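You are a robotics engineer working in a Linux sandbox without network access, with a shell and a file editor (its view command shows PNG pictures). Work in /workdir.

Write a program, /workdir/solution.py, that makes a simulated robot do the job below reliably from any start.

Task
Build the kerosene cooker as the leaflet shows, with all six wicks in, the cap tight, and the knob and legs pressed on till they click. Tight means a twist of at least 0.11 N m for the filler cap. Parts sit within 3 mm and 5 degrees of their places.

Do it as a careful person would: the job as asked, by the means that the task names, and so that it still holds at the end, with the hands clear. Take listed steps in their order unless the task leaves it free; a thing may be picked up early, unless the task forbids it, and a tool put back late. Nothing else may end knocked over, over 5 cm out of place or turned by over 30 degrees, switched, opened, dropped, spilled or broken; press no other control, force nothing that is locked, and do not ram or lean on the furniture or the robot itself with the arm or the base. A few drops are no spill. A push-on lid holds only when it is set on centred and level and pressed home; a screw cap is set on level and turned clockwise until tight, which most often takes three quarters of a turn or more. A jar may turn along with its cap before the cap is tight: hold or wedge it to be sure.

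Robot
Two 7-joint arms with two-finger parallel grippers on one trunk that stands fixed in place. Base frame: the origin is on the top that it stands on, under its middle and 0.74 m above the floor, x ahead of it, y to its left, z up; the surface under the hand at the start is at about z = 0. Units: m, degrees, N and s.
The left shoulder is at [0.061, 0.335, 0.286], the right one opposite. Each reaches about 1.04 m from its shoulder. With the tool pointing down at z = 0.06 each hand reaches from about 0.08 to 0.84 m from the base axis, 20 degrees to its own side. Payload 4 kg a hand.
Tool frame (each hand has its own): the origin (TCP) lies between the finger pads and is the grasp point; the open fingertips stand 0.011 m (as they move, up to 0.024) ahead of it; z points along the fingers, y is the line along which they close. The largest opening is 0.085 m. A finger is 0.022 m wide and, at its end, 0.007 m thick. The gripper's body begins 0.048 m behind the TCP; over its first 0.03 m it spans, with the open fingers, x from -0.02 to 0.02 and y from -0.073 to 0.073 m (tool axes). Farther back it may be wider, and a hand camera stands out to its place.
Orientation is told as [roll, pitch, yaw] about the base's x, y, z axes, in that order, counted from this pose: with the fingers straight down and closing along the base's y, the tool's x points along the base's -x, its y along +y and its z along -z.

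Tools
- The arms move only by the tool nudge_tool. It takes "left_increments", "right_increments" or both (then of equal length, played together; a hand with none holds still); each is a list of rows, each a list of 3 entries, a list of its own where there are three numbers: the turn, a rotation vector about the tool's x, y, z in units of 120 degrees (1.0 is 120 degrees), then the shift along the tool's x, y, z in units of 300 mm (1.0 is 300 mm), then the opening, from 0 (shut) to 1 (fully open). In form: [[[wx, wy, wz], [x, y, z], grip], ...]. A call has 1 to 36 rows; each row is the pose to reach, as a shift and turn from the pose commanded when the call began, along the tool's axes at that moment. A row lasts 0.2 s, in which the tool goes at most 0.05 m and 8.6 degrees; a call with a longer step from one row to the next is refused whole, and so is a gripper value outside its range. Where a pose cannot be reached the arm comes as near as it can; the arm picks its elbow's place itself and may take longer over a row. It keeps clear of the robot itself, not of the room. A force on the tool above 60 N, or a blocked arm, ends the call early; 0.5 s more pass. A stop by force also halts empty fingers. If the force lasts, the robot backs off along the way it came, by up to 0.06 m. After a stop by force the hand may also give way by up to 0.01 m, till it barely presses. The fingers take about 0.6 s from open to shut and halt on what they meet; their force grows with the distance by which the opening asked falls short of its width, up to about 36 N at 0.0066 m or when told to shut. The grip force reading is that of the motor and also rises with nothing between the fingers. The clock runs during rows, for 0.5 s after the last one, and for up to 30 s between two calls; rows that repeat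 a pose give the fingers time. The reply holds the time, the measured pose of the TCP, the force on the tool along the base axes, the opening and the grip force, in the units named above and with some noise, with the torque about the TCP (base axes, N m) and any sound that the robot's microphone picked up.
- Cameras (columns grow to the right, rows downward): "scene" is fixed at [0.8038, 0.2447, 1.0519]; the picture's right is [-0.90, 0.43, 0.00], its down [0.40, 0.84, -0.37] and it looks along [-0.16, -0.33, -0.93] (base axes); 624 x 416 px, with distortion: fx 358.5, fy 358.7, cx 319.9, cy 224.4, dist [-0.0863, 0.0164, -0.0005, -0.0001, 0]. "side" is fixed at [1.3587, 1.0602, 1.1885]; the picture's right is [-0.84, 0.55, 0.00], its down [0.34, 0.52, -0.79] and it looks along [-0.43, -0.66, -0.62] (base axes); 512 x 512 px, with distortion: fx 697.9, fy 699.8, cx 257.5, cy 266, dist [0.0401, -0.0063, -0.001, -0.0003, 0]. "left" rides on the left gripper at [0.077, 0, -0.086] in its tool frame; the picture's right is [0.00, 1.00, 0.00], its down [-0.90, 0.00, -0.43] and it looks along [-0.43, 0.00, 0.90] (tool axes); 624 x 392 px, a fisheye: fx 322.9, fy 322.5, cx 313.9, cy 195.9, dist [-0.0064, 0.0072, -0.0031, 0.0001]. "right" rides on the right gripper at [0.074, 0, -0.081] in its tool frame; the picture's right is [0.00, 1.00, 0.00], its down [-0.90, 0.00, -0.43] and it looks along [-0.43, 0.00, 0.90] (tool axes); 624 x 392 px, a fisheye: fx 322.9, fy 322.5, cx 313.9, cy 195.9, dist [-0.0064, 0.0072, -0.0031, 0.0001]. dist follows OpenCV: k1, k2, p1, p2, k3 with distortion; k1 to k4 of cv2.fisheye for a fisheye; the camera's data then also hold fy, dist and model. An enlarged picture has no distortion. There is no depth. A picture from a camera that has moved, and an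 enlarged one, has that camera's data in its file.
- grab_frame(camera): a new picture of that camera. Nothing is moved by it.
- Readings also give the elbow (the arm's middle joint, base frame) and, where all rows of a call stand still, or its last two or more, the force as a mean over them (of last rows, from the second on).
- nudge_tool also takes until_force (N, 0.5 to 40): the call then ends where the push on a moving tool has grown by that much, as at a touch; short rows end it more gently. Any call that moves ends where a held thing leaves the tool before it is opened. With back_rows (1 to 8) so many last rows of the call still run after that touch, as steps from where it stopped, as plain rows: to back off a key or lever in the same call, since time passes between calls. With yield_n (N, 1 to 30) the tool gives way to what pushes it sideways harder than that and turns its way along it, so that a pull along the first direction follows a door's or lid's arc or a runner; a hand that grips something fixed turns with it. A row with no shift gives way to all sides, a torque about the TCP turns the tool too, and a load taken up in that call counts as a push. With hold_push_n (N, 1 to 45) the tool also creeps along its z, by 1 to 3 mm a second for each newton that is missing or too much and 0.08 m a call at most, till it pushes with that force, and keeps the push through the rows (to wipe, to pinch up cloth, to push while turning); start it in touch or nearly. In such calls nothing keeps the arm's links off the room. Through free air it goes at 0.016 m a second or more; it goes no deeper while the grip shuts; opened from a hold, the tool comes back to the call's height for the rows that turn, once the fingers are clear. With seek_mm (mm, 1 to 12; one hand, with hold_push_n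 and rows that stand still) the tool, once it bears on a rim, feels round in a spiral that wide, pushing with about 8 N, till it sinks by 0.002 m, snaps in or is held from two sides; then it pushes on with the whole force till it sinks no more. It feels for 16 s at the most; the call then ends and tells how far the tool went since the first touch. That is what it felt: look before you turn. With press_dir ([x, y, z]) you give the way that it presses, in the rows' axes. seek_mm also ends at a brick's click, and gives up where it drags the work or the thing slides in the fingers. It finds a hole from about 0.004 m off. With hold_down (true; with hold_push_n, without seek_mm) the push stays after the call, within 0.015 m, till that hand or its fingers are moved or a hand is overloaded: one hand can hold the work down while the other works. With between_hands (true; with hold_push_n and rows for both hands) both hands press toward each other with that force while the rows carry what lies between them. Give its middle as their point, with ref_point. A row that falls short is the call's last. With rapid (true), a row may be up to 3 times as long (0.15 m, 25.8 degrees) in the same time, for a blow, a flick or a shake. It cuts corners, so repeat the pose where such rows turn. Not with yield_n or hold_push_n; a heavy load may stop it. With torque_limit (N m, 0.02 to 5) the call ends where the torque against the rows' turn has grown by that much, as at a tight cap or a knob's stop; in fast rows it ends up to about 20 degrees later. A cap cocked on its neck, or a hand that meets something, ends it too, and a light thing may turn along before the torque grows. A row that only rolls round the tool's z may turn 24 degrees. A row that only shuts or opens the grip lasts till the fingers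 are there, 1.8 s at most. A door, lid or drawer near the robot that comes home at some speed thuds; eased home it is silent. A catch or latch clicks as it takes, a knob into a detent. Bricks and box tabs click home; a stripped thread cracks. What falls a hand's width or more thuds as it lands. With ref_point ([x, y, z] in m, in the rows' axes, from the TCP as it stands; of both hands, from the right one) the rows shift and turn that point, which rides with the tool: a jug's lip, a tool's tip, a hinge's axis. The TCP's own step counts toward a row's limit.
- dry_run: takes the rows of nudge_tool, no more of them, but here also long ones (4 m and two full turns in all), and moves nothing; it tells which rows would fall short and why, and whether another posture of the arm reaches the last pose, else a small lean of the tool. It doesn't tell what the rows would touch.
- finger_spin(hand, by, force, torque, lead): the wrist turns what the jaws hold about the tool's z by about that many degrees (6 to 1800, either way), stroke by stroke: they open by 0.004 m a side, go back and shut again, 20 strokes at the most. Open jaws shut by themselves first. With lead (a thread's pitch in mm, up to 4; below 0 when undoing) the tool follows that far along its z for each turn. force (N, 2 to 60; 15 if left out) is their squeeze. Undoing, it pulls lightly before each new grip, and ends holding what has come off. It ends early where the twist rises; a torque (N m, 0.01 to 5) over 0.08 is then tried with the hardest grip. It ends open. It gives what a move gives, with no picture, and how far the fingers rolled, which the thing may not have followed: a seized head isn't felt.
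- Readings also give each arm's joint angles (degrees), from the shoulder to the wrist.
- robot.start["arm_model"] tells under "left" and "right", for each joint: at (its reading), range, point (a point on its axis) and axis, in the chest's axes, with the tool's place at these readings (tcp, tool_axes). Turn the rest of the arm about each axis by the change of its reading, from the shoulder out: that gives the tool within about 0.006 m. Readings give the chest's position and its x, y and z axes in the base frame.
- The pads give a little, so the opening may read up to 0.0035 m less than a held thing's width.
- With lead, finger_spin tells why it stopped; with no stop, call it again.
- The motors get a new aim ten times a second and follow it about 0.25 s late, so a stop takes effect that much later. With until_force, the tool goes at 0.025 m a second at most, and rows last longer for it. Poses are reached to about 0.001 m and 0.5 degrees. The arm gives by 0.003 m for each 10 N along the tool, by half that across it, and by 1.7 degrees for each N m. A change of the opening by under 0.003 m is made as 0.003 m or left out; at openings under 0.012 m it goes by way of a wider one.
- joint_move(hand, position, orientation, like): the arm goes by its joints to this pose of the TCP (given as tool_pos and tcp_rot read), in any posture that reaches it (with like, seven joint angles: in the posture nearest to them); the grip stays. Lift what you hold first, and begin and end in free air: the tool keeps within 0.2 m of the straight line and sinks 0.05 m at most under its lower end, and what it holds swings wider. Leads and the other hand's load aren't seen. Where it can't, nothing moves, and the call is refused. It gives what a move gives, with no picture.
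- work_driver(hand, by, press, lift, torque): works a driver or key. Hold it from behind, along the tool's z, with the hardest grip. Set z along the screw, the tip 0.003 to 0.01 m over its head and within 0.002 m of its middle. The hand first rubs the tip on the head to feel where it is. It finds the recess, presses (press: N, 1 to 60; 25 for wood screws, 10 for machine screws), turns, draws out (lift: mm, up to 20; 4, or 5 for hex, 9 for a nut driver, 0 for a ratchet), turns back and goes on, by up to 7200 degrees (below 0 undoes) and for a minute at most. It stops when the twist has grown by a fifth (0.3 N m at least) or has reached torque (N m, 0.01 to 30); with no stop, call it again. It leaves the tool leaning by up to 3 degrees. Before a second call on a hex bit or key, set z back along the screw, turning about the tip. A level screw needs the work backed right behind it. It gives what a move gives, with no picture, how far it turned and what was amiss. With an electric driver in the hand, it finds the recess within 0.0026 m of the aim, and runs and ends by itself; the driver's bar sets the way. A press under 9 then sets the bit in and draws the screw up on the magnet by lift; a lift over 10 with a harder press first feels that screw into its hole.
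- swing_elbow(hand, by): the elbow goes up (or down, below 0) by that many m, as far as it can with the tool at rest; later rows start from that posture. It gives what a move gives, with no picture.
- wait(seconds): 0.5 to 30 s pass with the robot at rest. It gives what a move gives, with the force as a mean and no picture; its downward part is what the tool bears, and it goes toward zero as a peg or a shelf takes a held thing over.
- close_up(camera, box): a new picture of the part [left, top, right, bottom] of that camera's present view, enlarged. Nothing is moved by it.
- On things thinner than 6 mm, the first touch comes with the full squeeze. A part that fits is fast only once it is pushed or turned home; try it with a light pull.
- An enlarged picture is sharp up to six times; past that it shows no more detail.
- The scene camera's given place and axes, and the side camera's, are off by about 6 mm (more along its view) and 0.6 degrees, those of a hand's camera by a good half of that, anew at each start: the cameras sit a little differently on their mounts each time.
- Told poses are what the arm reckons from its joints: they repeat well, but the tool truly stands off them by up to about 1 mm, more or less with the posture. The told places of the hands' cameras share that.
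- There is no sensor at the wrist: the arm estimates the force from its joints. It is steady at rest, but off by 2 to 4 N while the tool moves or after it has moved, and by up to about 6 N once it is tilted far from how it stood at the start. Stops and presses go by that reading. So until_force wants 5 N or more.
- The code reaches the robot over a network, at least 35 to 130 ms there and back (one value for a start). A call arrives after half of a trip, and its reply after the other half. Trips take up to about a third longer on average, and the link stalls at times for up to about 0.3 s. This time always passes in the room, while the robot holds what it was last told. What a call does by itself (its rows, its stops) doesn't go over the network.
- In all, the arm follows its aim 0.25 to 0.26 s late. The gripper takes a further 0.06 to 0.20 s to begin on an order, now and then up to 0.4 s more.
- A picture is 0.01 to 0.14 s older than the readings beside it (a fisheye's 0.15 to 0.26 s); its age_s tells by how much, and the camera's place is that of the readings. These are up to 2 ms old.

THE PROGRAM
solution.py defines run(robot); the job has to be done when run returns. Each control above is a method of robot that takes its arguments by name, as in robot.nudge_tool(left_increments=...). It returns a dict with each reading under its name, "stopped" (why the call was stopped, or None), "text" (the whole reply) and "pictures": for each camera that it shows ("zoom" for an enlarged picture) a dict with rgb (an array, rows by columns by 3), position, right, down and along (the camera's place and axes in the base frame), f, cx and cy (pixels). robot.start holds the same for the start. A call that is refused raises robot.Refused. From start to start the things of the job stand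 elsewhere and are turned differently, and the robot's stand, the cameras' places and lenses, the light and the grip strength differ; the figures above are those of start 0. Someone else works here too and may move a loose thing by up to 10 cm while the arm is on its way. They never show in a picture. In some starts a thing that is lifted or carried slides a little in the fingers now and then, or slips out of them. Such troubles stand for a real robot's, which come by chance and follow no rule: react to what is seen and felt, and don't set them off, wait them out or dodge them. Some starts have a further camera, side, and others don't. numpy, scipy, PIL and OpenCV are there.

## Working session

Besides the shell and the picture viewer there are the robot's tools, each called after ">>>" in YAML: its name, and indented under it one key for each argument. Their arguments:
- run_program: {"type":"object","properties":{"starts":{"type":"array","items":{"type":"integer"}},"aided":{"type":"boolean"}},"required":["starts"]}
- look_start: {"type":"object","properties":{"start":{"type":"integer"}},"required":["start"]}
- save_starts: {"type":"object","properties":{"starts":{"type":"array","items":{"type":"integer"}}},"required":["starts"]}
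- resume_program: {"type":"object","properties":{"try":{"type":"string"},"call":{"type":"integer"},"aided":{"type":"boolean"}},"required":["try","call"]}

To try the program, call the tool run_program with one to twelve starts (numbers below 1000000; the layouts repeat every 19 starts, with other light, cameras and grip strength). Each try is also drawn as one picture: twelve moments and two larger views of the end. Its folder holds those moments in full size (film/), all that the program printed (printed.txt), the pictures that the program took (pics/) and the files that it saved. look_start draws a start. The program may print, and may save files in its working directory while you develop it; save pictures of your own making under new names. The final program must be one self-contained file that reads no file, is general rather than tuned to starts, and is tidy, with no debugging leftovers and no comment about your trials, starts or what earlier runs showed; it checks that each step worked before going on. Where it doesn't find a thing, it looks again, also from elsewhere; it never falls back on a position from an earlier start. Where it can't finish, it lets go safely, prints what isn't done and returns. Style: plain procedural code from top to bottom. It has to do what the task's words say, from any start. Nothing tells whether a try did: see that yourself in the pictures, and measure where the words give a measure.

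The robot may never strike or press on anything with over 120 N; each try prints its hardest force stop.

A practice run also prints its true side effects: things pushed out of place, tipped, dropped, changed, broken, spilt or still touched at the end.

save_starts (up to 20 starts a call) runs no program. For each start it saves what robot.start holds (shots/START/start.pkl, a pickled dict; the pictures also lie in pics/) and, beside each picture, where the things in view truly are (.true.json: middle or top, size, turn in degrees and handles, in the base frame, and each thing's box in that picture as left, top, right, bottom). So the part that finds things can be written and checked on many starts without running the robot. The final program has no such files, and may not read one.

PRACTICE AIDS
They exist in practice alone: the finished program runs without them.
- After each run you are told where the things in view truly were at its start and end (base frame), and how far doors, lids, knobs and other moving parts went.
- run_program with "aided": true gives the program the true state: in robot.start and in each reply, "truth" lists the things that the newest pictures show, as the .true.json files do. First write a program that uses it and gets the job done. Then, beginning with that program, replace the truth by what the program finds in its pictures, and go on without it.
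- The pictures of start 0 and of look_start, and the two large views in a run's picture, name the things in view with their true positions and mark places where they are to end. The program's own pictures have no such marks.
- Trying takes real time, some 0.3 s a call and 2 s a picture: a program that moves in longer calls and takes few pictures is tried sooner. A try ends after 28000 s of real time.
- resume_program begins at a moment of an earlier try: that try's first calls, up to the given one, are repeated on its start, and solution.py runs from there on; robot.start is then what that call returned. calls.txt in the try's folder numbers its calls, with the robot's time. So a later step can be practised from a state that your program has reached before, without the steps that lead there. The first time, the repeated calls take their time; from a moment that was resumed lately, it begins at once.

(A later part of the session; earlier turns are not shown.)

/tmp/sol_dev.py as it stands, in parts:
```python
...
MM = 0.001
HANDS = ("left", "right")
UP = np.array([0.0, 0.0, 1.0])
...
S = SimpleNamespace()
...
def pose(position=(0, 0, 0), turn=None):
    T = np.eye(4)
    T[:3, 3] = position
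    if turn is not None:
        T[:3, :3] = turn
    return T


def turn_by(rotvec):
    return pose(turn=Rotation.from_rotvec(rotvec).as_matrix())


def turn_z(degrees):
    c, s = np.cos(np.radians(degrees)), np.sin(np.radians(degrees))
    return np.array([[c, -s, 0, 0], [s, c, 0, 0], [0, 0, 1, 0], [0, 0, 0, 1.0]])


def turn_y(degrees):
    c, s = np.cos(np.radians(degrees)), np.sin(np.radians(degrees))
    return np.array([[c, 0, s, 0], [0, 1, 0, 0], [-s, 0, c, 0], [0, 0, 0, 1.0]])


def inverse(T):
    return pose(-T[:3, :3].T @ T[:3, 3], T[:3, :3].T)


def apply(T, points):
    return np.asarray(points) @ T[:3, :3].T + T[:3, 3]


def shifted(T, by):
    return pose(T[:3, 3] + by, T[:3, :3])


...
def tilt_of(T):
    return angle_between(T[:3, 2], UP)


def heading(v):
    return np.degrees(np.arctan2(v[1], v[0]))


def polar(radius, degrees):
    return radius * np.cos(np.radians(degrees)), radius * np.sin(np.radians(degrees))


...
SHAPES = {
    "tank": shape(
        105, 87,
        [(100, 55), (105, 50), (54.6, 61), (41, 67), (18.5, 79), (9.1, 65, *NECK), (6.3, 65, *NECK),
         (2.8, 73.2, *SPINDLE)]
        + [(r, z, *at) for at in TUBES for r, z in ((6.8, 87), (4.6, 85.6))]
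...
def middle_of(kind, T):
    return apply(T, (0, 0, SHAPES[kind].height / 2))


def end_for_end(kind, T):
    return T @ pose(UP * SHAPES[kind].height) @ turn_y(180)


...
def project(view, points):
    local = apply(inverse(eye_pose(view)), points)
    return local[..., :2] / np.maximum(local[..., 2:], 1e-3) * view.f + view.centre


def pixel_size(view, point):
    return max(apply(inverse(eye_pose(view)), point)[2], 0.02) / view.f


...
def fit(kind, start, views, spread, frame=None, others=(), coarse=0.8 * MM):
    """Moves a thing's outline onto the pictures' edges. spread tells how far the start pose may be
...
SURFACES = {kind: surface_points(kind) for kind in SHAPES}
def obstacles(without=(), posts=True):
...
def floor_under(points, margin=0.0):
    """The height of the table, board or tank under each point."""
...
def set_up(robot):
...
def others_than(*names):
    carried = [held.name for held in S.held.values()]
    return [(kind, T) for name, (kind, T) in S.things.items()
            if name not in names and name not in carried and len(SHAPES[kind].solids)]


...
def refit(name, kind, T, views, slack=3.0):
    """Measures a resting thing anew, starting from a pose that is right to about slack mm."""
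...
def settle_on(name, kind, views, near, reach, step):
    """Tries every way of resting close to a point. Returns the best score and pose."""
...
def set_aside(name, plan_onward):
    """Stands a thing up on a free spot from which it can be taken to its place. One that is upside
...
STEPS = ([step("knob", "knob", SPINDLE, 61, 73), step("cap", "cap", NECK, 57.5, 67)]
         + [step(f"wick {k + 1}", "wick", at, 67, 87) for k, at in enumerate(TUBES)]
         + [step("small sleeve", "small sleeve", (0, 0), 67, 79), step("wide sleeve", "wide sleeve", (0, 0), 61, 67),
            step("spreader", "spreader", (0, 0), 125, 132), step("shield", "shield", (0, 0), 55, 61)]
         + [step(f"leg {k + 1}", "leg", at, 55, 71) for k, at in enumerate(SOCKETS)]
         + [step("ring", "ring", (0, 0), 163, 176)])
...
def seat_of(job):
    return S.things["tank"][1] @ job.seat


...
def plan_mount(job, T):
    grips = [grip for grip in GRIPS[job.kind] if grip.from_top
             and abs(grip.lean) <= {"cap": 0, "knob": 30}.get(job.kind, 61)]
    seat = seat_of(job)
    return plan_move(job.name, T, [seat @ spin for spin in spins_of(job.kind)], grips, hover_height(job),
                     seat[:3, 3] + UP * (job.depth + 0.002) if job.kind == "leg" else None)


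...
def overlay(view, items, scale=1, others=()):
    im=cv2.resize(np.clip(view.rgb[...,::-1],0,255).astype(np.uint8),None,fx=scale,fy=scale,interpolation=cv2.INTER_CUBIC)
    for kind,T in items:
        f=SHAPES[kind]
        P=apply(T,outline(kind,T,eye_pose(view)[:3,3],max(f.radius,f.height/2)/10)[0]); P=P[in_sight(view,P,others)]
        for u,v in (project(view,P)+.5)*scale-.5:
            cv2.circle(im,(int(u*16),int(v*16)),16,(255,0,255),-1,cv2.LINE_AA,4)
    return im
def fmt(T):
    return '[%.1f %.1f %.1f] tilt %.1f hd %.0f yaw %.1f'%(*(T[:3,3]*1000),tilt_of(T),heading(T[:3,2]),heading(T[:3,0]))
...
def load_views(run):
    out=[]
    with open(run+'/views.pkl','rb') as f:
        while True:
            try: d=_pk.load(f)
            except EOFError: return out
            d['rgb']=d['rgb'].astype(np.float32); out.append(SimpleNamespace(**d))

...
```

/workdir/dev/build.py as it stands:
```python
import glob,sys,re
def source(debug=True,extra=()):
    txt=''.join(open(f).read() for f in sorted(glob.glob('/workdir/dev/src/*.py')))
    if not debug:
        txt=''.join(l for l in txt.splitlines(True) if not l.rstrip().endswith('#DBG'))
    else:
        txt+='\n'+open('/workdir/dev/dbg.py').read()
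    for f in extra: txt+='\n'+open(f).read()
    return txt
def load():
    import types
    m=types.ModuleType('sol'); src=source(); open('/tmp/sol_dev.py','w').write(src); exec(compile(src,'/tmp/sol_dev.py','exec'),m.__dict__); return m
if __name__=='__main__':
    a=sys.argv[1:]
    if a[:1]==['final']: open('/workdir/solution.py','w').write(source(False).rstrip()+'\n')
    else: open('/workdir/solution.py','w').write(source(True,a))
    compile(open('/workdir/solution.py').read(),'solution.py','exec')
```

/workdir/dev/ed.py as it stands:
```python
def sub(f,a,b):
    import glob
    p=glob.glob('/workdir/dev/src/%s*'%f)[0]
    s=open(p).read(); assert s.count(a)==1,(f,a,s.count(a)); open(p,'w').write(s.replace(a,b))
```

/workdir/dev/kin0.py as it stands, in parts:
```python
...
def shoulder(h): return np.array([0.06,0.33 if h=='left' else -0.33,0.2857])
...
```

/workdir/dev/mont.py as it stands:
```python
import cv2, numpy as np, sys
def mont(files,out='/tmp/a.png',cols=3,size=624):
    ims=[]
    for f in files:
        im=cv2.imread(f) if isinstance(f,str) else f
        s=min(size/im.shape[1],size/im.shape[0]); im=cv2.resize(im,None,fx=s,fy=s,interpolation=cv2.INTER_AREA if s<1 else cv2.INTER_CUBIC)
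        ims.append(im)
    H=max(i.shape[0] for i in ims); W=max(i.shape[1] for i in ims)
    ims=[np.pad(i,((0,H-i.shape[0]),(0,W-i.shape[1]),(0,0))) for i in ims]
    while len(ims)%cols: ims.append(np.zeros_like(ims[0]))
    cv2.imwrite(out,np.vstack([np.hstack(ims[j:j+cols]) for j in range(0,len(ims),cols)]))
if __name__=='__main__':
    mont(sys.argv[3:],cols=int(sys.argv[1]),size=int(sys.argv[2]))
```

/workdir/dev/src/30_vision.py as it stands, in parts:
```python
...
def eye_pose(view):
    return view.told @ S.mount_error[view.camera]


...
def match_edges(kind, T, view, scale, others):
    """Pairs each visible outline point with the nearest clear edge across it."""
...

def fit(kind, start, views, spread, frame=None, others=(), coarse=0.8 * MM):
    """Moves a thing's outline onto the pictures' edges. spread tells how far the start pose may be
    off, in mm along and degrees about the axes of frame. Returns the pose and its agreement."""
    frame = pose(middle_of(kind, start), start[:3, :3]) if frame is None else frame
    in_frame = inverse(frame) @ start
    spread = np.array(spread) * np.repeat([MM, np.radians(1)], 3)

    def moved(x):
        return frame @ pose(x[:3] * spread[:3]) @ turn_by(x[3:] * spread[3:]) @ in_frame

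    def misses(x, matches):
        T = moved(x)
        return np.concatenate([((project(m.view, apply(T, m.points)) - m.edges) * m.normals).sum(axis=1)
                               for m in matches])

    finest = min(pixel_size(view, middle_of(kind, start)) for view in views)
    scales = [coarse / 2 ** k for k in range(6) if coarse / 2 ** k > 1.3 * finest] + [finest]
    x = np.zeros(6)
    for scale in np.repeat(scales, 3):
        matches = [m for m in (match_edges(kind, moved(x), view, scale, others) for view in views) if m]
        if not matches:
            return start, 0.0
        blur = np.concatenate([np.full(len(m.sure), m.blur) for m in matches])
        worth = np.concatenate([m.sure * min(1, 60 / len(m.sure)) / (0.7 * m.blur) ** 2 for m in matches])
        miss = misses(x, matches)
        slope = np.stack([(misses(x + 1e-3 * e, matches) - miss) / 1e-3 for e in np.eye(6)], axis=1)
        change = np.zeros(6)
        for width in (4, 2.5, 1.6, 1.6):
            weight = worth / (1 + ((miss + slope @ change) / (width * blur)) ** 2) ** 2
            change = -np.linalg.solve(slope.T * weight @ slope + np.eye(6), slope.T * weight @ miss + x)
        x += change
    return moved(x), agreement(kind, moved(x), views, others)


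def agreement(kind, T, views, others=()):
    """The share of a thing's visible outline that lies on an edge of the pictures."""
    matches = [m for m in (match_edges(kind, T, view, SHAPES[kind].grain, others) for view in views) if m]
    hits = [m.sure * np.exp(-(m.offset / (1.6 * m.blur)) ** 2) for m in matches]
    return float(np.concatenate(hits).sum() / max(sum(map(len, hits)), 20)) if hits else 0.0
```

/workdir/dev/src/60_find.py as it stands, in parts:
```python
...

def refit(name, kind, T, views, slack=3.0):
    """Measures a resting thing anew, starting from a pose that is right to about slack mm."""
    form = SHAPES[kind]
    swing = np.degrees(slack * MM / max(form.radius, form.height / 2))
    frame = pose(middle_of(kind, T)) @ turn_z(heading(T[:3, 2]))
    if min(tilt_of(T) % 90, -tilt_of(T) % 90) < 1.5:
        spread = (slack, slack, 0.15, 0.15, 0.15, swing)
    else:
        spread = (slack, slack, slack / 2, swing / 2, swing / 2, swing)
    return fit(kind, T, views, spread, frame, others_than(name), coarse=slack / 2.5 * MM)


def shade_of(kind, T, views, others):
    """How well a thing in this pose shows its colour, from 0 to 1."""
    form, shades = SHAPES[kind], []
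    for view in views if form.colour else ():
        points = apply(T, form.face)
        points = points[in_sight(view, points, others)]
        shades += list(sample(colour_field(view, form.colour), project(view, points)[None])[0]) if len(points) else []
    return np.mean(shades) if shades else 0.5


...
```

View /tmp/a.png

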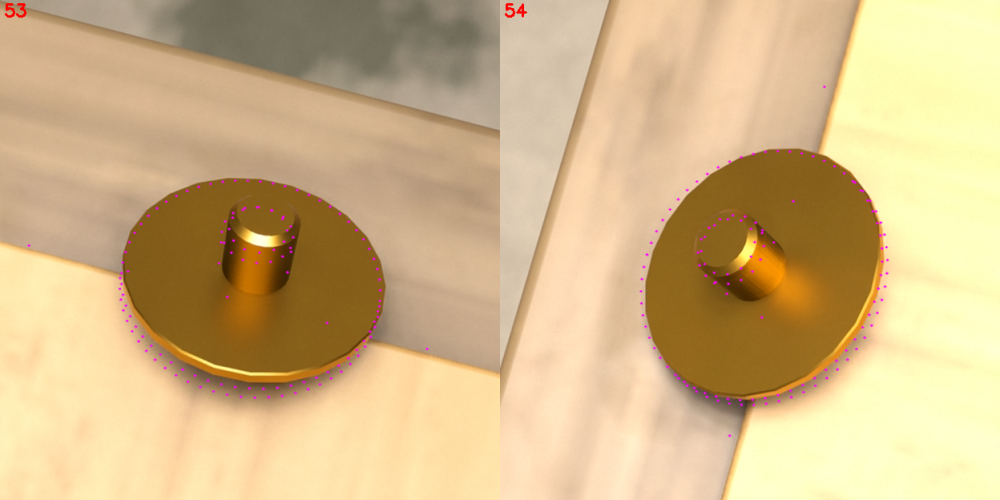

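```bash
cd /workdir/dev && cat > t31.py <<'E'
import build,sys,pickle,time,json; M=build.load(); globals().update(M.__dict__)
TN={'spreader':'flame spreader','cap':'filler cap','small sleeve':'small flame sleeve','knob':'wick knob','shield':'heat shield'}
cases=[('018_start1','spreader',(53,54)),('018_start1','spreader',(5,6)),('014_start5','spreader',(5,6)),('018_start13','spreader',(5,6)),('018_start15','spreader',(5,6)),
('018_start2','cap',(5,6)),('018_start4','cap',(5,6)),('018_start15','cap',(5,6)),('018_start16','cap',(5,6)),('018_start2','small sleeve',(5,6)),('018_start4','small sleeve',(5,6)),('018_start11','knob',(11,12)),('011_start12','shield',(5,6)),('018_start16','cap',(17,18)),('018_start4','cap',(17,18))]
last=None
for r,kind,ids in cases:
    if r!=last: V=load_views('/workdir/runs/'+r); last=r
    S.held={}; S.things=dict(V[13].things); S.mount_error=V[13].mount_error
    t=[x for x in json.load(open('/workdir/shots/%s/pics/000_scene.true.json'%r.split('start')[1]))['things'] if x['name']==TN[kind]][0]
    vs=[V[i] for i in ids]; c=np.array(t['centre']); t0=time.time()
    step=.0016 if ids[0]>12 else np.clip(SHAPES[kind].radius/8,.003,.006)/2
    sc,T=settle_on(kind,kind,vs,c,0.012,step)
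    T2,sh=refit(kind,kind,T,vs,1.0)
    print(r[4:],kind,ids,'true',t['tilt'],'got %.1f'%tilt_of(T2),'off',np.round((middle_of(kind,T2)-c)*1000,1),'score %.2f share %.2f'%(sc,sh),'%.1fs'%(time.time()-t0))
E
python3 t31.py
```

```text
start1 spreader (53, 54) true 28 got 24.7 off [-0.7 -0.   0.2] score 0.37 share 0.42 0.5s
start1 spreader (5, 6) true 28 got 28.7 off [-0.1  1.1  0.1] score 0.50 share 0.69 0.2s
start5 spreader (5, 6) true 22 got 18.4 off [ 4.3 -1.6 -3.5] score 0.43 share 0.53 0.2s
start13 spreader (5, 6) true 22 got 23.1 off [ 1.3  0.5 -1.2] score 0.51 share 0.65 0.3s
start15 spreader (5, 6) true 26 got 22.1 off [-1.6  1.4 -1.2] score 0.45 share 0.56 0.2s
start2 cap (5, 6) true 29 got 27.9 off [ 0.   0.1 -1. ] score 0.83 share 0.79 0.3s
start4 cap (5, 6) true 28 got 25.6 off [ 0.2  0.6 -1.2] score 0.85 share 0.79 0.4s
start15 cap (5, 6) true 30 got 26.4 off [-0.4  1.5 -0.5] score 0.84 share 0.76 0.4s
start16 cap (5, 6) true 30 got 27.3 off [ 0.7  0.6 -2. ] score 0.89 share 0.82 0.4s
start2 small sleeve (5, 6) true 16 got 16.6 off [-0.2  0.3 -2. ] score 0.53 share 0.65 0.3s
start4 small sleeve (5, 6) true 18 got 18.7 off [ 0.8 -0.1 -1.5] score 0.49 share 0.59 0.3s
start11 knob (11, 12) true 28 got 23.4 off [-0.4 -0.1  2.6] score 0.85 share 0.81 0.3s
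start12 shield (5, 6) true 7 got 7.4 off [ 0.8 -1.3 -1.9] score 0.87 share 0.82 0.3s
start16 cap (17, 18) true 30 got 29.2 off [ 0.7 -0.3 -0.5] score 0.80 share 0.73 0.6s
start4 cap (17, 18) true 28 got 28.3 off [ 0.3  0.6 -0.5] score 0.84 share 0.77 0.5s
```

```bash
cd /workdir/dev && python3 - <<'E'
from ed import sub
sub('60',"""        spread = (slack, slack, 0.15, 0.15, 0.15, swing)
    else:
        spread = (slack, slack, slack / 2, swing / 2, swing / 2, swing)
    return fit(kind, T, views, spread, frame, others_than(name), coarse=slack / 2.5 * MM)
""","""        spread, nudges = (slack, slack, 0.15, 0.15, 0.15, swing), [(0, 0)]
    else:
        spread, nudges = (slack, slack, slack, swing, swing, swing), [(0, 0), (1, 1), (1, -1), (-1, 1), (-1, -1)]
    return max((fit(kind, frame @ pose(UP * up * slack * MM) @ turn_y(over * swing) @ inverse(frame) @ T, views,
                    spread, frame, others_than(name), coarse=slack / 2.5 * MM) for up, over in nudges),
               key=lambda found: found[1])
""")
E
python3 t31.py
```

```text
start1 spreader (53, 54) true 28 got 26.5 off [-0.9  0.2  1.8] score 0.38 share 0.43 1.1s
start1 spreader (5, 6) true 28 got 29.3 off [-0.2  1.1  0.2] score 0.57 share 0.69 0.5s
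start5 spreader (5, 6) true 22 got 18.2 off [ 4.6 -1.5 -4.3] score 0.44 share 0.53 0.4s
start13 spreader (5, 6) true 22 got 23.4 off [ 1.3  0.5 -1.1] score 0.55 share 0.66 0.4s
start15 spreader (5, 6) true 26 got 28.0 off [-0.5  1.5  0.4] score 0.53 share 0.72 0.4s
start2 cap (5, 6) true 29 got 29.7 off [-0.1  0.1 -1.1] score 0.84 share 0.79 0.6s
start4 cap (5, 6) true 28 got 25.6 off [ 0.2  0.6 -1.2] score 0.85 share 0.79 0.6s
start15 cap (5, 6) true 30 got 26.5 off [-0.4  1.4 -0.4] score 0.84 share 0.76 0.6s
start16 cap (5, 6) true 30 got 27.3 off [ 0.7  0.6 -2. ] score 0.88 share 0.82 0.6s
start2 small sleeve (5, 6) true 16 got 16.7 off [-0.2  0.3 -1.9] score 0.53 share 0.65 0.7s
start4 small sleeve (5, 6) true 18 got 18.4 off [ 0.4 -0.3  0.3] score 0.49 share 0.59 0.5s
start11 knob (11, 12) true 28 got 23.2 off [-0.4 -0.3  2.9] score 0.86 share 0.81 0.6s
start12 shield (5, 6) true 7 got 7.4 off [ 0.8 -1.4 -2. ] score 0.87 share 0.82 0.9s
start16 cap (17, 18) true 30 got 29.2 off [ 0.7 -0.3 -0.5] score 0.80 share 0.74 1.4s
start4 cap (17, 18) true 28 got 28.3 off [ 0.3  0.6 -0.5] score 0.84 share 0.77 1.7s
```

```bash
cd /workdir/dev && cat > t32.py <<'E'
import build,sys,pickle,time,json; M=build.load(); globals().update(M.__dict__)
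from mont import mont
ims=[]
for r,ids in (('018_start1',(53,54)),('014_start5',(5,6))):
    V=load_views('/workdir/runs/'+r); S.held={}; S.things=dict(V[13].things); S.mount_error=V[13].mount_error
    vs=[V[i] for i in ids]; T=V[-1].things['spreader'][1] if r=='018_start1' else V[54].things['spreader'][1]
    T,sh=refit('spreader','spreader',T,vs,3); print(sh,fmt(T),[refit('spreader','spreader',T,[v],3)[1] for v in vs])
    for v in vs:
        c=project(v,middle_of('spreader',T)); h=int(0.04/pixel_size(v,middle_of('spreader',T))); k=2 if h>150 else 6
        im=overlay(v,[('spreader',T)],k); x,y=(c*k).astype(int); ims.append(im[max(y-k*h,0):y+k*h,max(x-k*h,0):x+k*h])
mont(ims,cols=2,size=560)
E
python3 t32.py
```

```text
0.4169120052516481 [814.4 -91.9 8.2] tilt 24.5 hd 45 yaw 45.8 [0.7542230697292618, 0.7403543751096948]
0.5669062464469822 [715.9 -345.2 4.9] tilt 24.9 hd -5 yaw 177.8 [0.7355960922672966, 0.6472574931082192]
```

View /tmp/a.png

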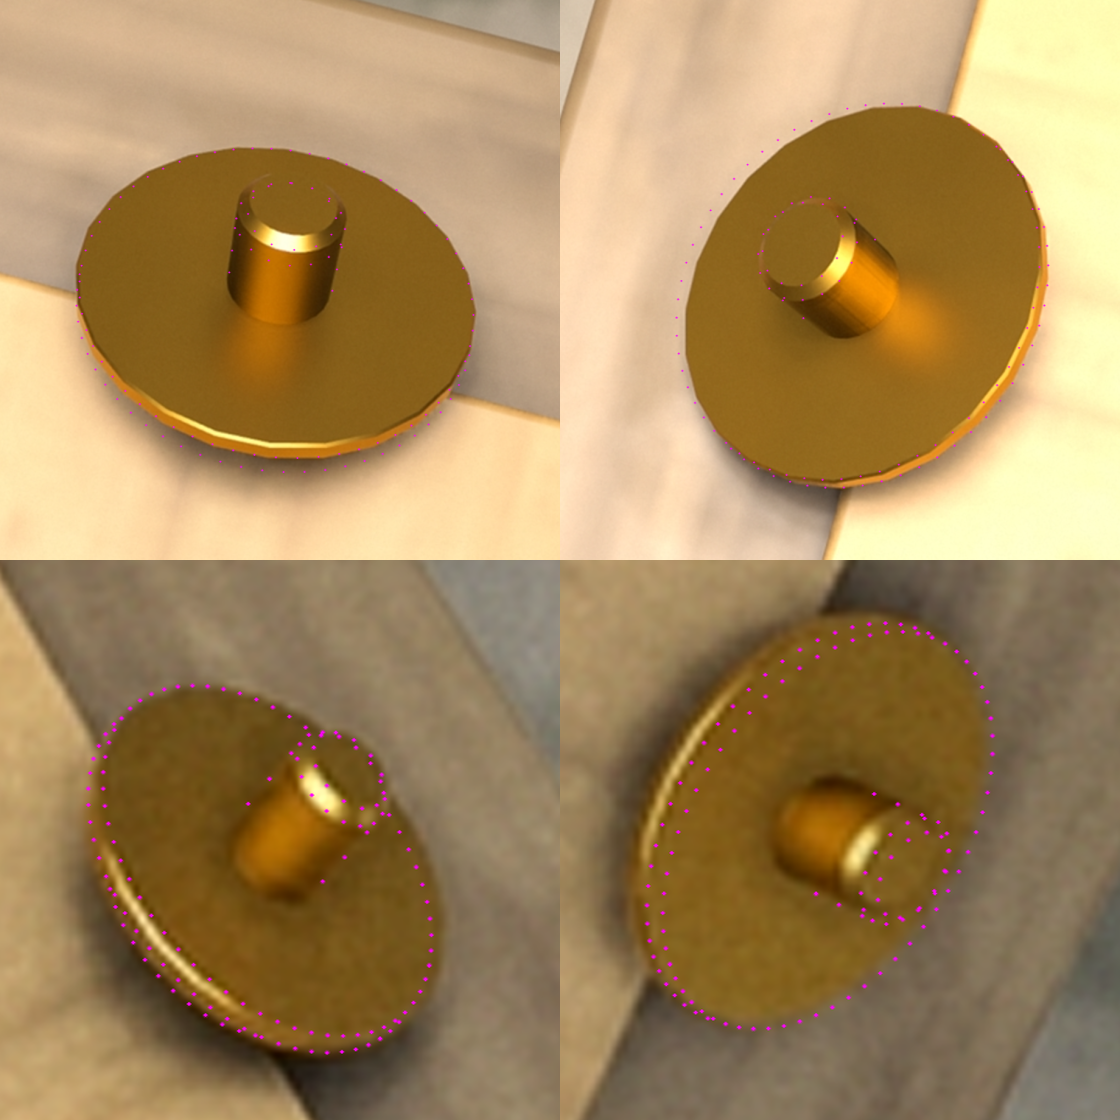

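```bash
cd /workdir/dev && python3 - <<'E'
s=open('src/30_vision.py').read()
i=s.index('def fit(kind')
s=s[:i]+'''def fit(kind, start, views, spread, frame=None, others=(), coarse=0.8 * MM):
    """Moves a thing's outline onto the pictures' edges. spread tells how far the start pose may be
    off, in mm along and degrees about the axes of frame. Of several views each may be a little out
    of place itself. Returns the pose and the share of its outline that lies on an edge."""
    frame = pose(middle_of(kind, start), start[:3, :3]) if frame is None else frame
    in_frame = inverse(frame) @ start
    spread = np.array(spread) * np.repeat([MM, np.radians(1)], 3)
    plays = [eye_pose(view)[:3, :2] * MM * (len(views) > 1) for view in views]

    def moved(x):
        T = frame @ pose(x[:3] * spread[:3]) @ turn_by(x[3:6] * spread[3:]) @ in_frame
        return T, [shifted(T, play @ shift) for play, shift in zip(plays, x[6:].reshape(-1, 2))]

    def match_all(x, scale):
        return [match_edges(kind, T, view, scale, others) for T, view in zip(moved(x)[1], views)]

    def misses(x, matches):
        return np.concatenate([((project(m.view, apply(T, m.points)) - m.edges) * m.normals).sum(axis=1)
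                               for T, m in zip(moved(x)[1], matches) if m])

    finest = min(pixel_size(view, middle_of(kind, start)) for view in views)
    scales = [coarse / 2 ** k for k in range(6) if coarse / 2 ** k > 1.3 * finest] + [finest]
    x = np.zeros(6 + 2 * len(views))
    ones = np.eye(len(x))
    for scale in np.repeat(scales, 3):
        matches = match_all(x, scale)
        if not any(matches):
            return start, 0.0
        blur = np.concatenate([np.full(len(m.sure), m.blur) for m in matches if m])
        worth = np.concatenate([m.sure * min(1, 60 / len(m.sure)) / (0.7 * m.blur) ** 2 for m in matches if m])
        miss = misses(x, matches)
        slope = np.stack([(misses(x + 1e-3 * e, matches) - miss) / 1e-3 for e in ones], axis=1)
        change = np.zeros(len(x))
        for width in (4, 2.5, 1.6, 1.6):
            weight = worth / (1 + ((miss + slope @ change) / (width * blur)) ** 2) ** 2
            change = -np.linalg.solve(slope.T * weight @ slope + ones, slope.T * weight @ miss + x)
        x += change
    hits = [m.sure * np.exp(-(m.offset / (1.6 * m.blur)) ** 2) for m in match_all(x, SHAPES[kind].grain) if m]
    return moved(x)[0], float(sum(map(np.sum, hits)) / max(sum(map(len, hits)), 20))
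'''
open('src/30_vision.py','w').write(s)
E
grep -n "agreement" src/*.py; python3 t31.py; time python3 t21.py 018_start1 018_start2 018_start4 018_start11 018_start13 018_start15 018_start16 018_start18 014_start0 014_start5 014_start9 014_start17 | cut -c5-200
```

```text
start1 spreader (53, 54) true 28 got 27.5 off [-0.3 -0.  -0.9] score 0.59 share 0.71 1.2s
start1 spreader (5, 6) true 28 got 29.2 off [ 0.1  1.4 -0.8] score 0.57 share 0.69 0.5s
start5 spreader (5, 6) true 22 got 22.8 off [ 2.8 -1.8 -0.3] score 0.55 share 0.68 0.6s
start13 spreader (5, 6) true 22 got 23.4 off [ 1.5  0.5 -1.8] score 0.57 share 0.68 0.6s
start15 spreader (5, 6) true 26 got 28.0 off [-1.3  1.4  1.7] score 0.53 share 0.73 0.6s
start2 cap (5, 6) true 29 got 29.5 off [-0.3  0.3 -1.6] score 0.84 share 0.79 0.8s
start4 cap (5, 6) true 28 got 25.0 off [ 1.4  1.3 -4.1] score 0.85 share 0.79 0.8s
start15 cap (5, 6) true 30 got 26.4 off [-0.7  0.9  0.9] score 0.86 share 0.78 0.8s
start16 cap (5, 6) true 30 got 27.6 off [1.3 0.7 0.6] score 0.88 share 0.82 0.8s
start2 small sleeve (5, 6) true 16 got 16.9 off [ 1.1 -0.3 -6. ] score 0.54 share 0.66 0.9s
start4 small sleeve (5, 6) true 18 got 18.8 off [ 1.4  0.  -4.2] score 0.51 share 0.62 0.5s
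start11 knob (11, 12) true 28 got 23.6 off [-0.2  1.1 -0.1] score 0.88 share 0.84 0.6s
start12 shield (5, 6) true 7 got 7.4 off [ 0.5 -1.1 -1.3] score 0.88 share 0.83 0.7s
start16 cap (17, 18) true 30 got 30.3 off [0.4 0.1 0.5] score 0.85 share 0.80 1.3s
start4 cap (17, 18) true 28 got 28.3 off [0.2 0.6 0.1] score 0.86 share 0.79 1.3s
start1 shi 0.87 2 t0/0 | wid 0.72 1 t0/0 | sma 0.78 2 t0/0 | spr 0.54 1 t28/28 | cap 0.84 2 t0/0 | rin 0.59 10 t0/0 | kno 0.89 2 t0/0
start2 shi 0.80 1 t0/0 | wid 0.75 1 t0/0 | sma 0.54 5 t16/16 | spr 0.74 1 t0/0 | cap 0.84 0 t30/29 | rin 0.77 8 t0/0 | kno 0.74 2 t90/90
start4 shi 0.80 0 t0/0 | wid 0.70 1 t0/0 | sma 0.51 4 t19/18 | spr 0.67 0 t0/0 | cap 0.85 4 t25/28 | rin 0.81 9 t0/0 | kno 0.85 1 t0/0
start11 shi 0.94 0 t0/0 | wid 0.80 2 t0/0 | sma 0.77 1 t0/0 | spr 0.69 1 t0/0 | cap 0.96 2 t0/0 | rin 0.78 9 t0/0 | kno 0.87 1 t23/28
start13 shi 0.78 1 t0/0 | wid 0.76 1 t0/0 | sma 0.73 1 t0/0 | spr 0.57 1 t23/22 | cap 0.92 2 t0/0 | rin 0.71 9 t0/0 | kno 0.71 1 t90/90
start15 shi 0.85 1 t0/0 | wid 0.76 2 t0/0 | sma 0.76 2 t0/0 | spr 0.60 2 t28/26 | cap 0.86 1 t26/30 | rin 0.65 9 t0/0 | kno 0.88 0 t0/0
start16 shi 0.89 1 t0/0 | wid 0.75 2 t0/0 | sma 0.80 2 t0/0 | spr 0.75 1 t0/0 | cap 0.88 2 t28/30 | rin 0.79 9 t0/0 | kno 0.89 1 t0/0
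start18 shi 0.83 1 t0/0 | wid 0.76 2 t0/0 | sma 0.56 2 t90/90 | spr 0.68 2 t0/0 | cap 0.93 3 t0/0 | rin 0.66 10 t0/0 | kno 0.85 1 t0/0
start0 shi 0.83 1 t0/0 | wid 0.78 2 t0/0 | sma 0.73 1 t0/0 | spr 0.70 1 t0/0 | cap 0.92 2 t0/0 | rin 0.73 11 t0/0 | kno 0.86 1 t0/0
start5 shi 0.87 1 t0/0 | wid 0.77 2 t0/0 | sma 0.74 4 t0/0 | spr 0.55 3 t23/22 | cap 0.89 5 t0/0 | rin 0.79 10 t0/0 | kno 0.87 1 t0/0
start9 shi 0.86 1 t0/0 | wid 0.80 1 t0/0 | sma 0.78 2 t0/0 | spr 0.71 1 t0/0 | cap 0.92 1 t180/180 | rin 0.71 8 t0/0 | kno 0.87 1 t0/0
start17 shi 0.87 1 t0/0 | wid 0.75 1 t0/0 | sma 0.57 1 t90/90 | spr 0.63 1 t0/0 | cap 0.82 1 t180/180 | rin 0.67 9 t0/0 | kno 0.91 1 t0/0
real	2m53.496s
user	3m2.551s
sys	0m6.857s
```

```bash
cd /workdir/dev && python3 - <<'E'
s=open('src/60_find.py').read()
i=s.index('def refit('); j=s.index('def shade_of')
s=s[:i]+'''def refit(name, kind, T, views, slack=3.0):
    """Measures a resting thing anew, starting from a pose that is right to about slack mm. A tipped
    one is taken to stand on its lowest point, unless that is well off the floor."""
    form, others = SHAPES[kind], others_than(name)
    swing = np.degrees(slack * MM / max(form.radius, form.height / 2))
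    if min(tilt_of(T) % 90, -tilt_of(T) % 90) < 1.5:
        frame = pose(middle_of(kind, T)) @ turn_z(heading(T[:3, 2]))
        return fit(kind, T, views, (slack, slack, 0.15, 0.15, 0.15, swing), frame, others, slack / 2.5 * MM)
    points = apply(T, SURFACES[kind])
    foot = points[points[:, 2].argmin()]
    gap = min((foot[2] - floor_under(foot, margin) for margin in (-0.003, 0.003)), key=abs)
    stands = abs(gap) < 0.005
    frame = pose(foot) @ turn_z(heading(T[:3, 2]))
    on_floor = shifted(frame, -UP * gap * stands)
    spread = (slack, slack, 0.3 if stands else slack, swing, swing, swing)
    return max((fit(kind, on_floor @ turn_y(over) @ inverse(frame) @ T, views, spread, on_floor, others,
                    slack / 2.5 * MM) for over in (0, -swing, swing)), key=lambda found: found[1])


'''+s[j:]
open('src/60_find.py','w').write(s)
E
python3 t31.py
```

```text
start1 spreader (53, 54) true 28 got 27.8 off [-0.4  0.2  0.2] score 0.56 share 0.66 1.3s
start1 spreader (5, 6) true 28 got 29.4 off [-0.6  0.9  1.3] score 0.57 share 0.68 0.6s
start5 spreader (5, 6) true 22 got 23.1 off [ 2.2 -2.   0.9] score 0.55 share 0.68 0.5s
start13 spreader (5, 6) true 22 got 23.6 off [0.4 0.  1. ] score 0.57 share 0.68 0.5s
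start15 spreader (5, 6) true 26 got 28.0 off [-0.8  1.4  1.1] score 0.60 share 0.73 0.4s
start2 cap (5, 6) true 29 got 29.9 off [ 0.2 -0.1 -0.1] score 0.84 share 0.79 0.5s
start4 cap (5, 6) true 28 got 25.5 off [ 0.   0.4 -0.8] score 0.85 share 0.79 0.5s
start15 cap (5, 6) true 30 got 26.5 off [-0.3  1.5 -0.5] score 0.86 share 0.78 0.5s
start16 cap (5, 6) true 30 got 27.7 off [ 1.1  0.7 -0.4] score 0.88 share 0.82 0.6s
start2 small sleeve (5, 6) true 16 got 16.4 off [-0.8  0.5 -0.1] score 0.53 share 0.64 0.7s
start4 small sleeve (5, 6) true 18 got 18.3 off [ 0.4  0.9 -0.6] score 0.49 share 0.61 0.6s
start11 knob (11, 12) true 28 got 23.5 off [-0.2  1.1 -0.2] score 0.88 share 0.84 0.7s
start12 shield (5, 6) true 7 got 7.3 off [ 0.3 -0.9 -0.3] score 0.86 share 0.82 0.6s
start16 cap (17, 18) true 30 got 30.4 off [ 0.6  0.1 -0.2] score 0.84 share 0.79 1.1s
start4 cap (17, 18) true 28 got 28.4 off [ 0.1  0.3 -0.2] score 0.86 share 0.79 1.0s
```

```bash
cd /workdir/dev && cat > rnd.py <<'E'
import build,sys,time,glob,pickle; M=build.load(); globals().update(M.__dict__)
M.note=lambda *a: None
NOM={'small sleeve':('right',110,-95),'wide sleeve':('right',-10,85),'shield':('right',-15,-75),'spreader':('right',120,10),'cap':('right',130,105),'ring':('left',-45,-30),'knob':('left',50,120)}
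def layout(seed):
    rng=np.random.default_rng(seed)
    n=rng.choice([0,1,2,4,5,9,11,13,15,16,17,18])
    st=pickle.load(open('/workdir/shots/%s/start.pkl'%n,'rb')); set_up(SimpleNamespace(start=st)); del S.robot
    th=pickle.load(open('/workdir/dev/things_%s.pkl'%n,'rb'))
    G=np.eye(4)
    if n!=1 and rng.random()<.3:
        c=pose((0.45,0,0)); G=c@turn_z(rng.uniform(-35,35))@inverse(c)
    th={k:(kind,G@T) for k,(kind,T) in th.items() if k not in NOM}
    th['tank']=('tank',th['tank'][1]@turn_z(rng.uniform(0,360)))
    S.things=th
    fr={}
    for h,row,sg in (('right','leg',1),('left','wick',-1)):
        B=th[h+' board'][1]; c=np.mean([T[:3,3] for k,(kind,T) in th.items() if kind==row],axis=0)
        fr[h]=max((B@turn_z(a) for a in (0,180)),key=lambda U:-sg*apply(inverse(U),c)[0])
    for k in ('shield','wide sleeve','ring','small sleeve','spreader','cap','knob'):
        h,x,y=NOM[k]; f=SHAPES[k]
        for _ in range(500):
            d=rng.normal(0,18,2)
            if rng.random()<.4: d+=polar(rng.uniform(30,250 if f.radius<.02 else 110),rng.uniform(0,360))
            p=np.array([x,y])+d
            if p[0]>175 or abs(p[1])>195 or p[0]<-165: continue
            out=np.abs(p)-(150,140); ax=int(out[1]>out[0]); o=out[ax]; foot={'spreader':20.5,'ring':77}.get(k,f.radius*1000)
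            E=fr[h]@pose((*p*MM,0))@turn_z([0 if p[0]>0 else 180,90 if p[1]>0 else -90][ax])
            u=rng.random(); lie=pose(UP*f.radius)@turn_z(rng.uniform(0,360))@turn_y(90)@pose(-UP*f.height/2)
            if o<0: T=E@pose(UP*.009)@turn_z(rng.uniform(0,360))
            elif k in('cap','knob','small sleeve') and o>np.hypot(f.radius,f.height/2)*1000*.9 and u<.7: T=E@(lie if u<.5 or k=='small sleeve' else end_for_end(k,np.eye(4)))
            elif o>f.radius*1000: T=E@turn_z(rng.uniform(0,360))
            elif o<foot*.6 and k!='ring':
                a=np.degrees(np.arcsin(9/(foot+o)))*(1.0 if k!='spreader' else 1.1); T=E@turn_y(a); T=shifted(T,-UP*apply(T,SURFACES[k])[:,2].min())
            else: continue
            mine=apply(T,SURFACES[k]); cl=obstacles(); cl=cl[cl[:,2]>.0095]
            if any(np.linalg.norm((T-U)[:2,3])<max(SHAPES[kk].radius,f.radius) for kk,U in th.values() if kk not in('board','leaflet')): continue
            if np.linalg.norm(mine[::3,None,:2]-cl[::2,:2],axis=2).min()<.010: continue
            if min(np.linalg.norm(T[:2,3]-S.shoulder[hh][:2]) for hh in HANDS)>.83: continue
            th[k]=(k,T); break
        else: return layout(seed+100000)
    return n
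def fake_take(name,plan): S.log.append('%s:aside(%d)'%(name,tilt_of(plan.goal))); S.things[name]=(S.things[name][0],plan.goal)
M.take=fake_take; M.put_down=lambda *a: None
def trial(seed):
    n=layout(seed); S.log=[]; bad=[]; t=time.time()
    for job in STEPS:
        for _ in range(5):
            T=S.things[job.name][1]; plan=plan_mount(job,T)
            if plan: break
            try: M.set_aside(job.name,lambda T: plan_mount(job,T))
            except Trouble as e: bad.append('%s %s'%(job.name,fmt(T)[:-10])); break
        else: bad.append(job.name+' loop')
        S.things[job.name]=(job.kind,seat_of(job))
    return n,bad,S.log,time.time()-t
if __name__=='__main__':
    for seed in (range(int(sys.argv[1]),int(sys.argv[2])) if sys.argv[1]!='-' else map(int,sys.argv[2:])):
        n,bad,log,t=trial(seed); print(seed,'base',n,'BAD' if bad else 'ok',bad,log,'%.0fs'%t,flush=True)
E
export OMP_NUM_THREADS=1; (timeout 560 python3 rnd.py 0 50 > /tmp/r0.txt 2>&1 &) ; timeout 560 python3 rnd.py 50 100 > /tmp/r1.txt 2>&1; sleep 5; cat /tmp/r0.txt /tmp/r1.txt | wc -l; cat /tmp/r0.txt /tmp/r1.txt | grep -v " ok " | cut -c1-220
```

```text
0
```

```bash
cd /workdir; ls dev; wc -l dev/src/*.py; pgrep -af python | head
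```

```text
build.py
dbg.py
e1.py
e2.py
e3.py
e4.py
e5.py
e6.py
e7.py
e8.py
ed.py
fit0.py
kin0.py
lib0.py
mont.py
moved.py
rnd.py
show.py
src
t1.py
t10.py
t11.py
t12.py
t13.py
t14.py
t15.py
t16.py
t17.py
t18.py
t19.py
t2.py
t20.py
t21.py
t22.py
t23.py
t24.py
t25.py
t26.py
t27.py
t28.py
t29.py
t3.py
t30.py
t31.py
t32.py
t4.py
t5.py
t6.py
t7.py
t8.py
t9.py
things_0.pkl
things_1.pkl
things_11.pkl
things_12.pkl
things_13.pkl
things_15.pkl
things_16.pkl
things_17.pkl
things_18.pkl
things_2.pkl
things_4.pkl
things_5.pkl
things_9.pkl
  102 dev/src/10_head.py
  184 dev/src/20_shapes.py
  199 dev/src/30_vision.py
  304 dev/src/40_arms.py
  141 dev/src/50_survey.py
  203 dev/src/60_find.py
  116 dev/src/70_grips.py
  491 dev/src/80_work.py
 1740 total
```

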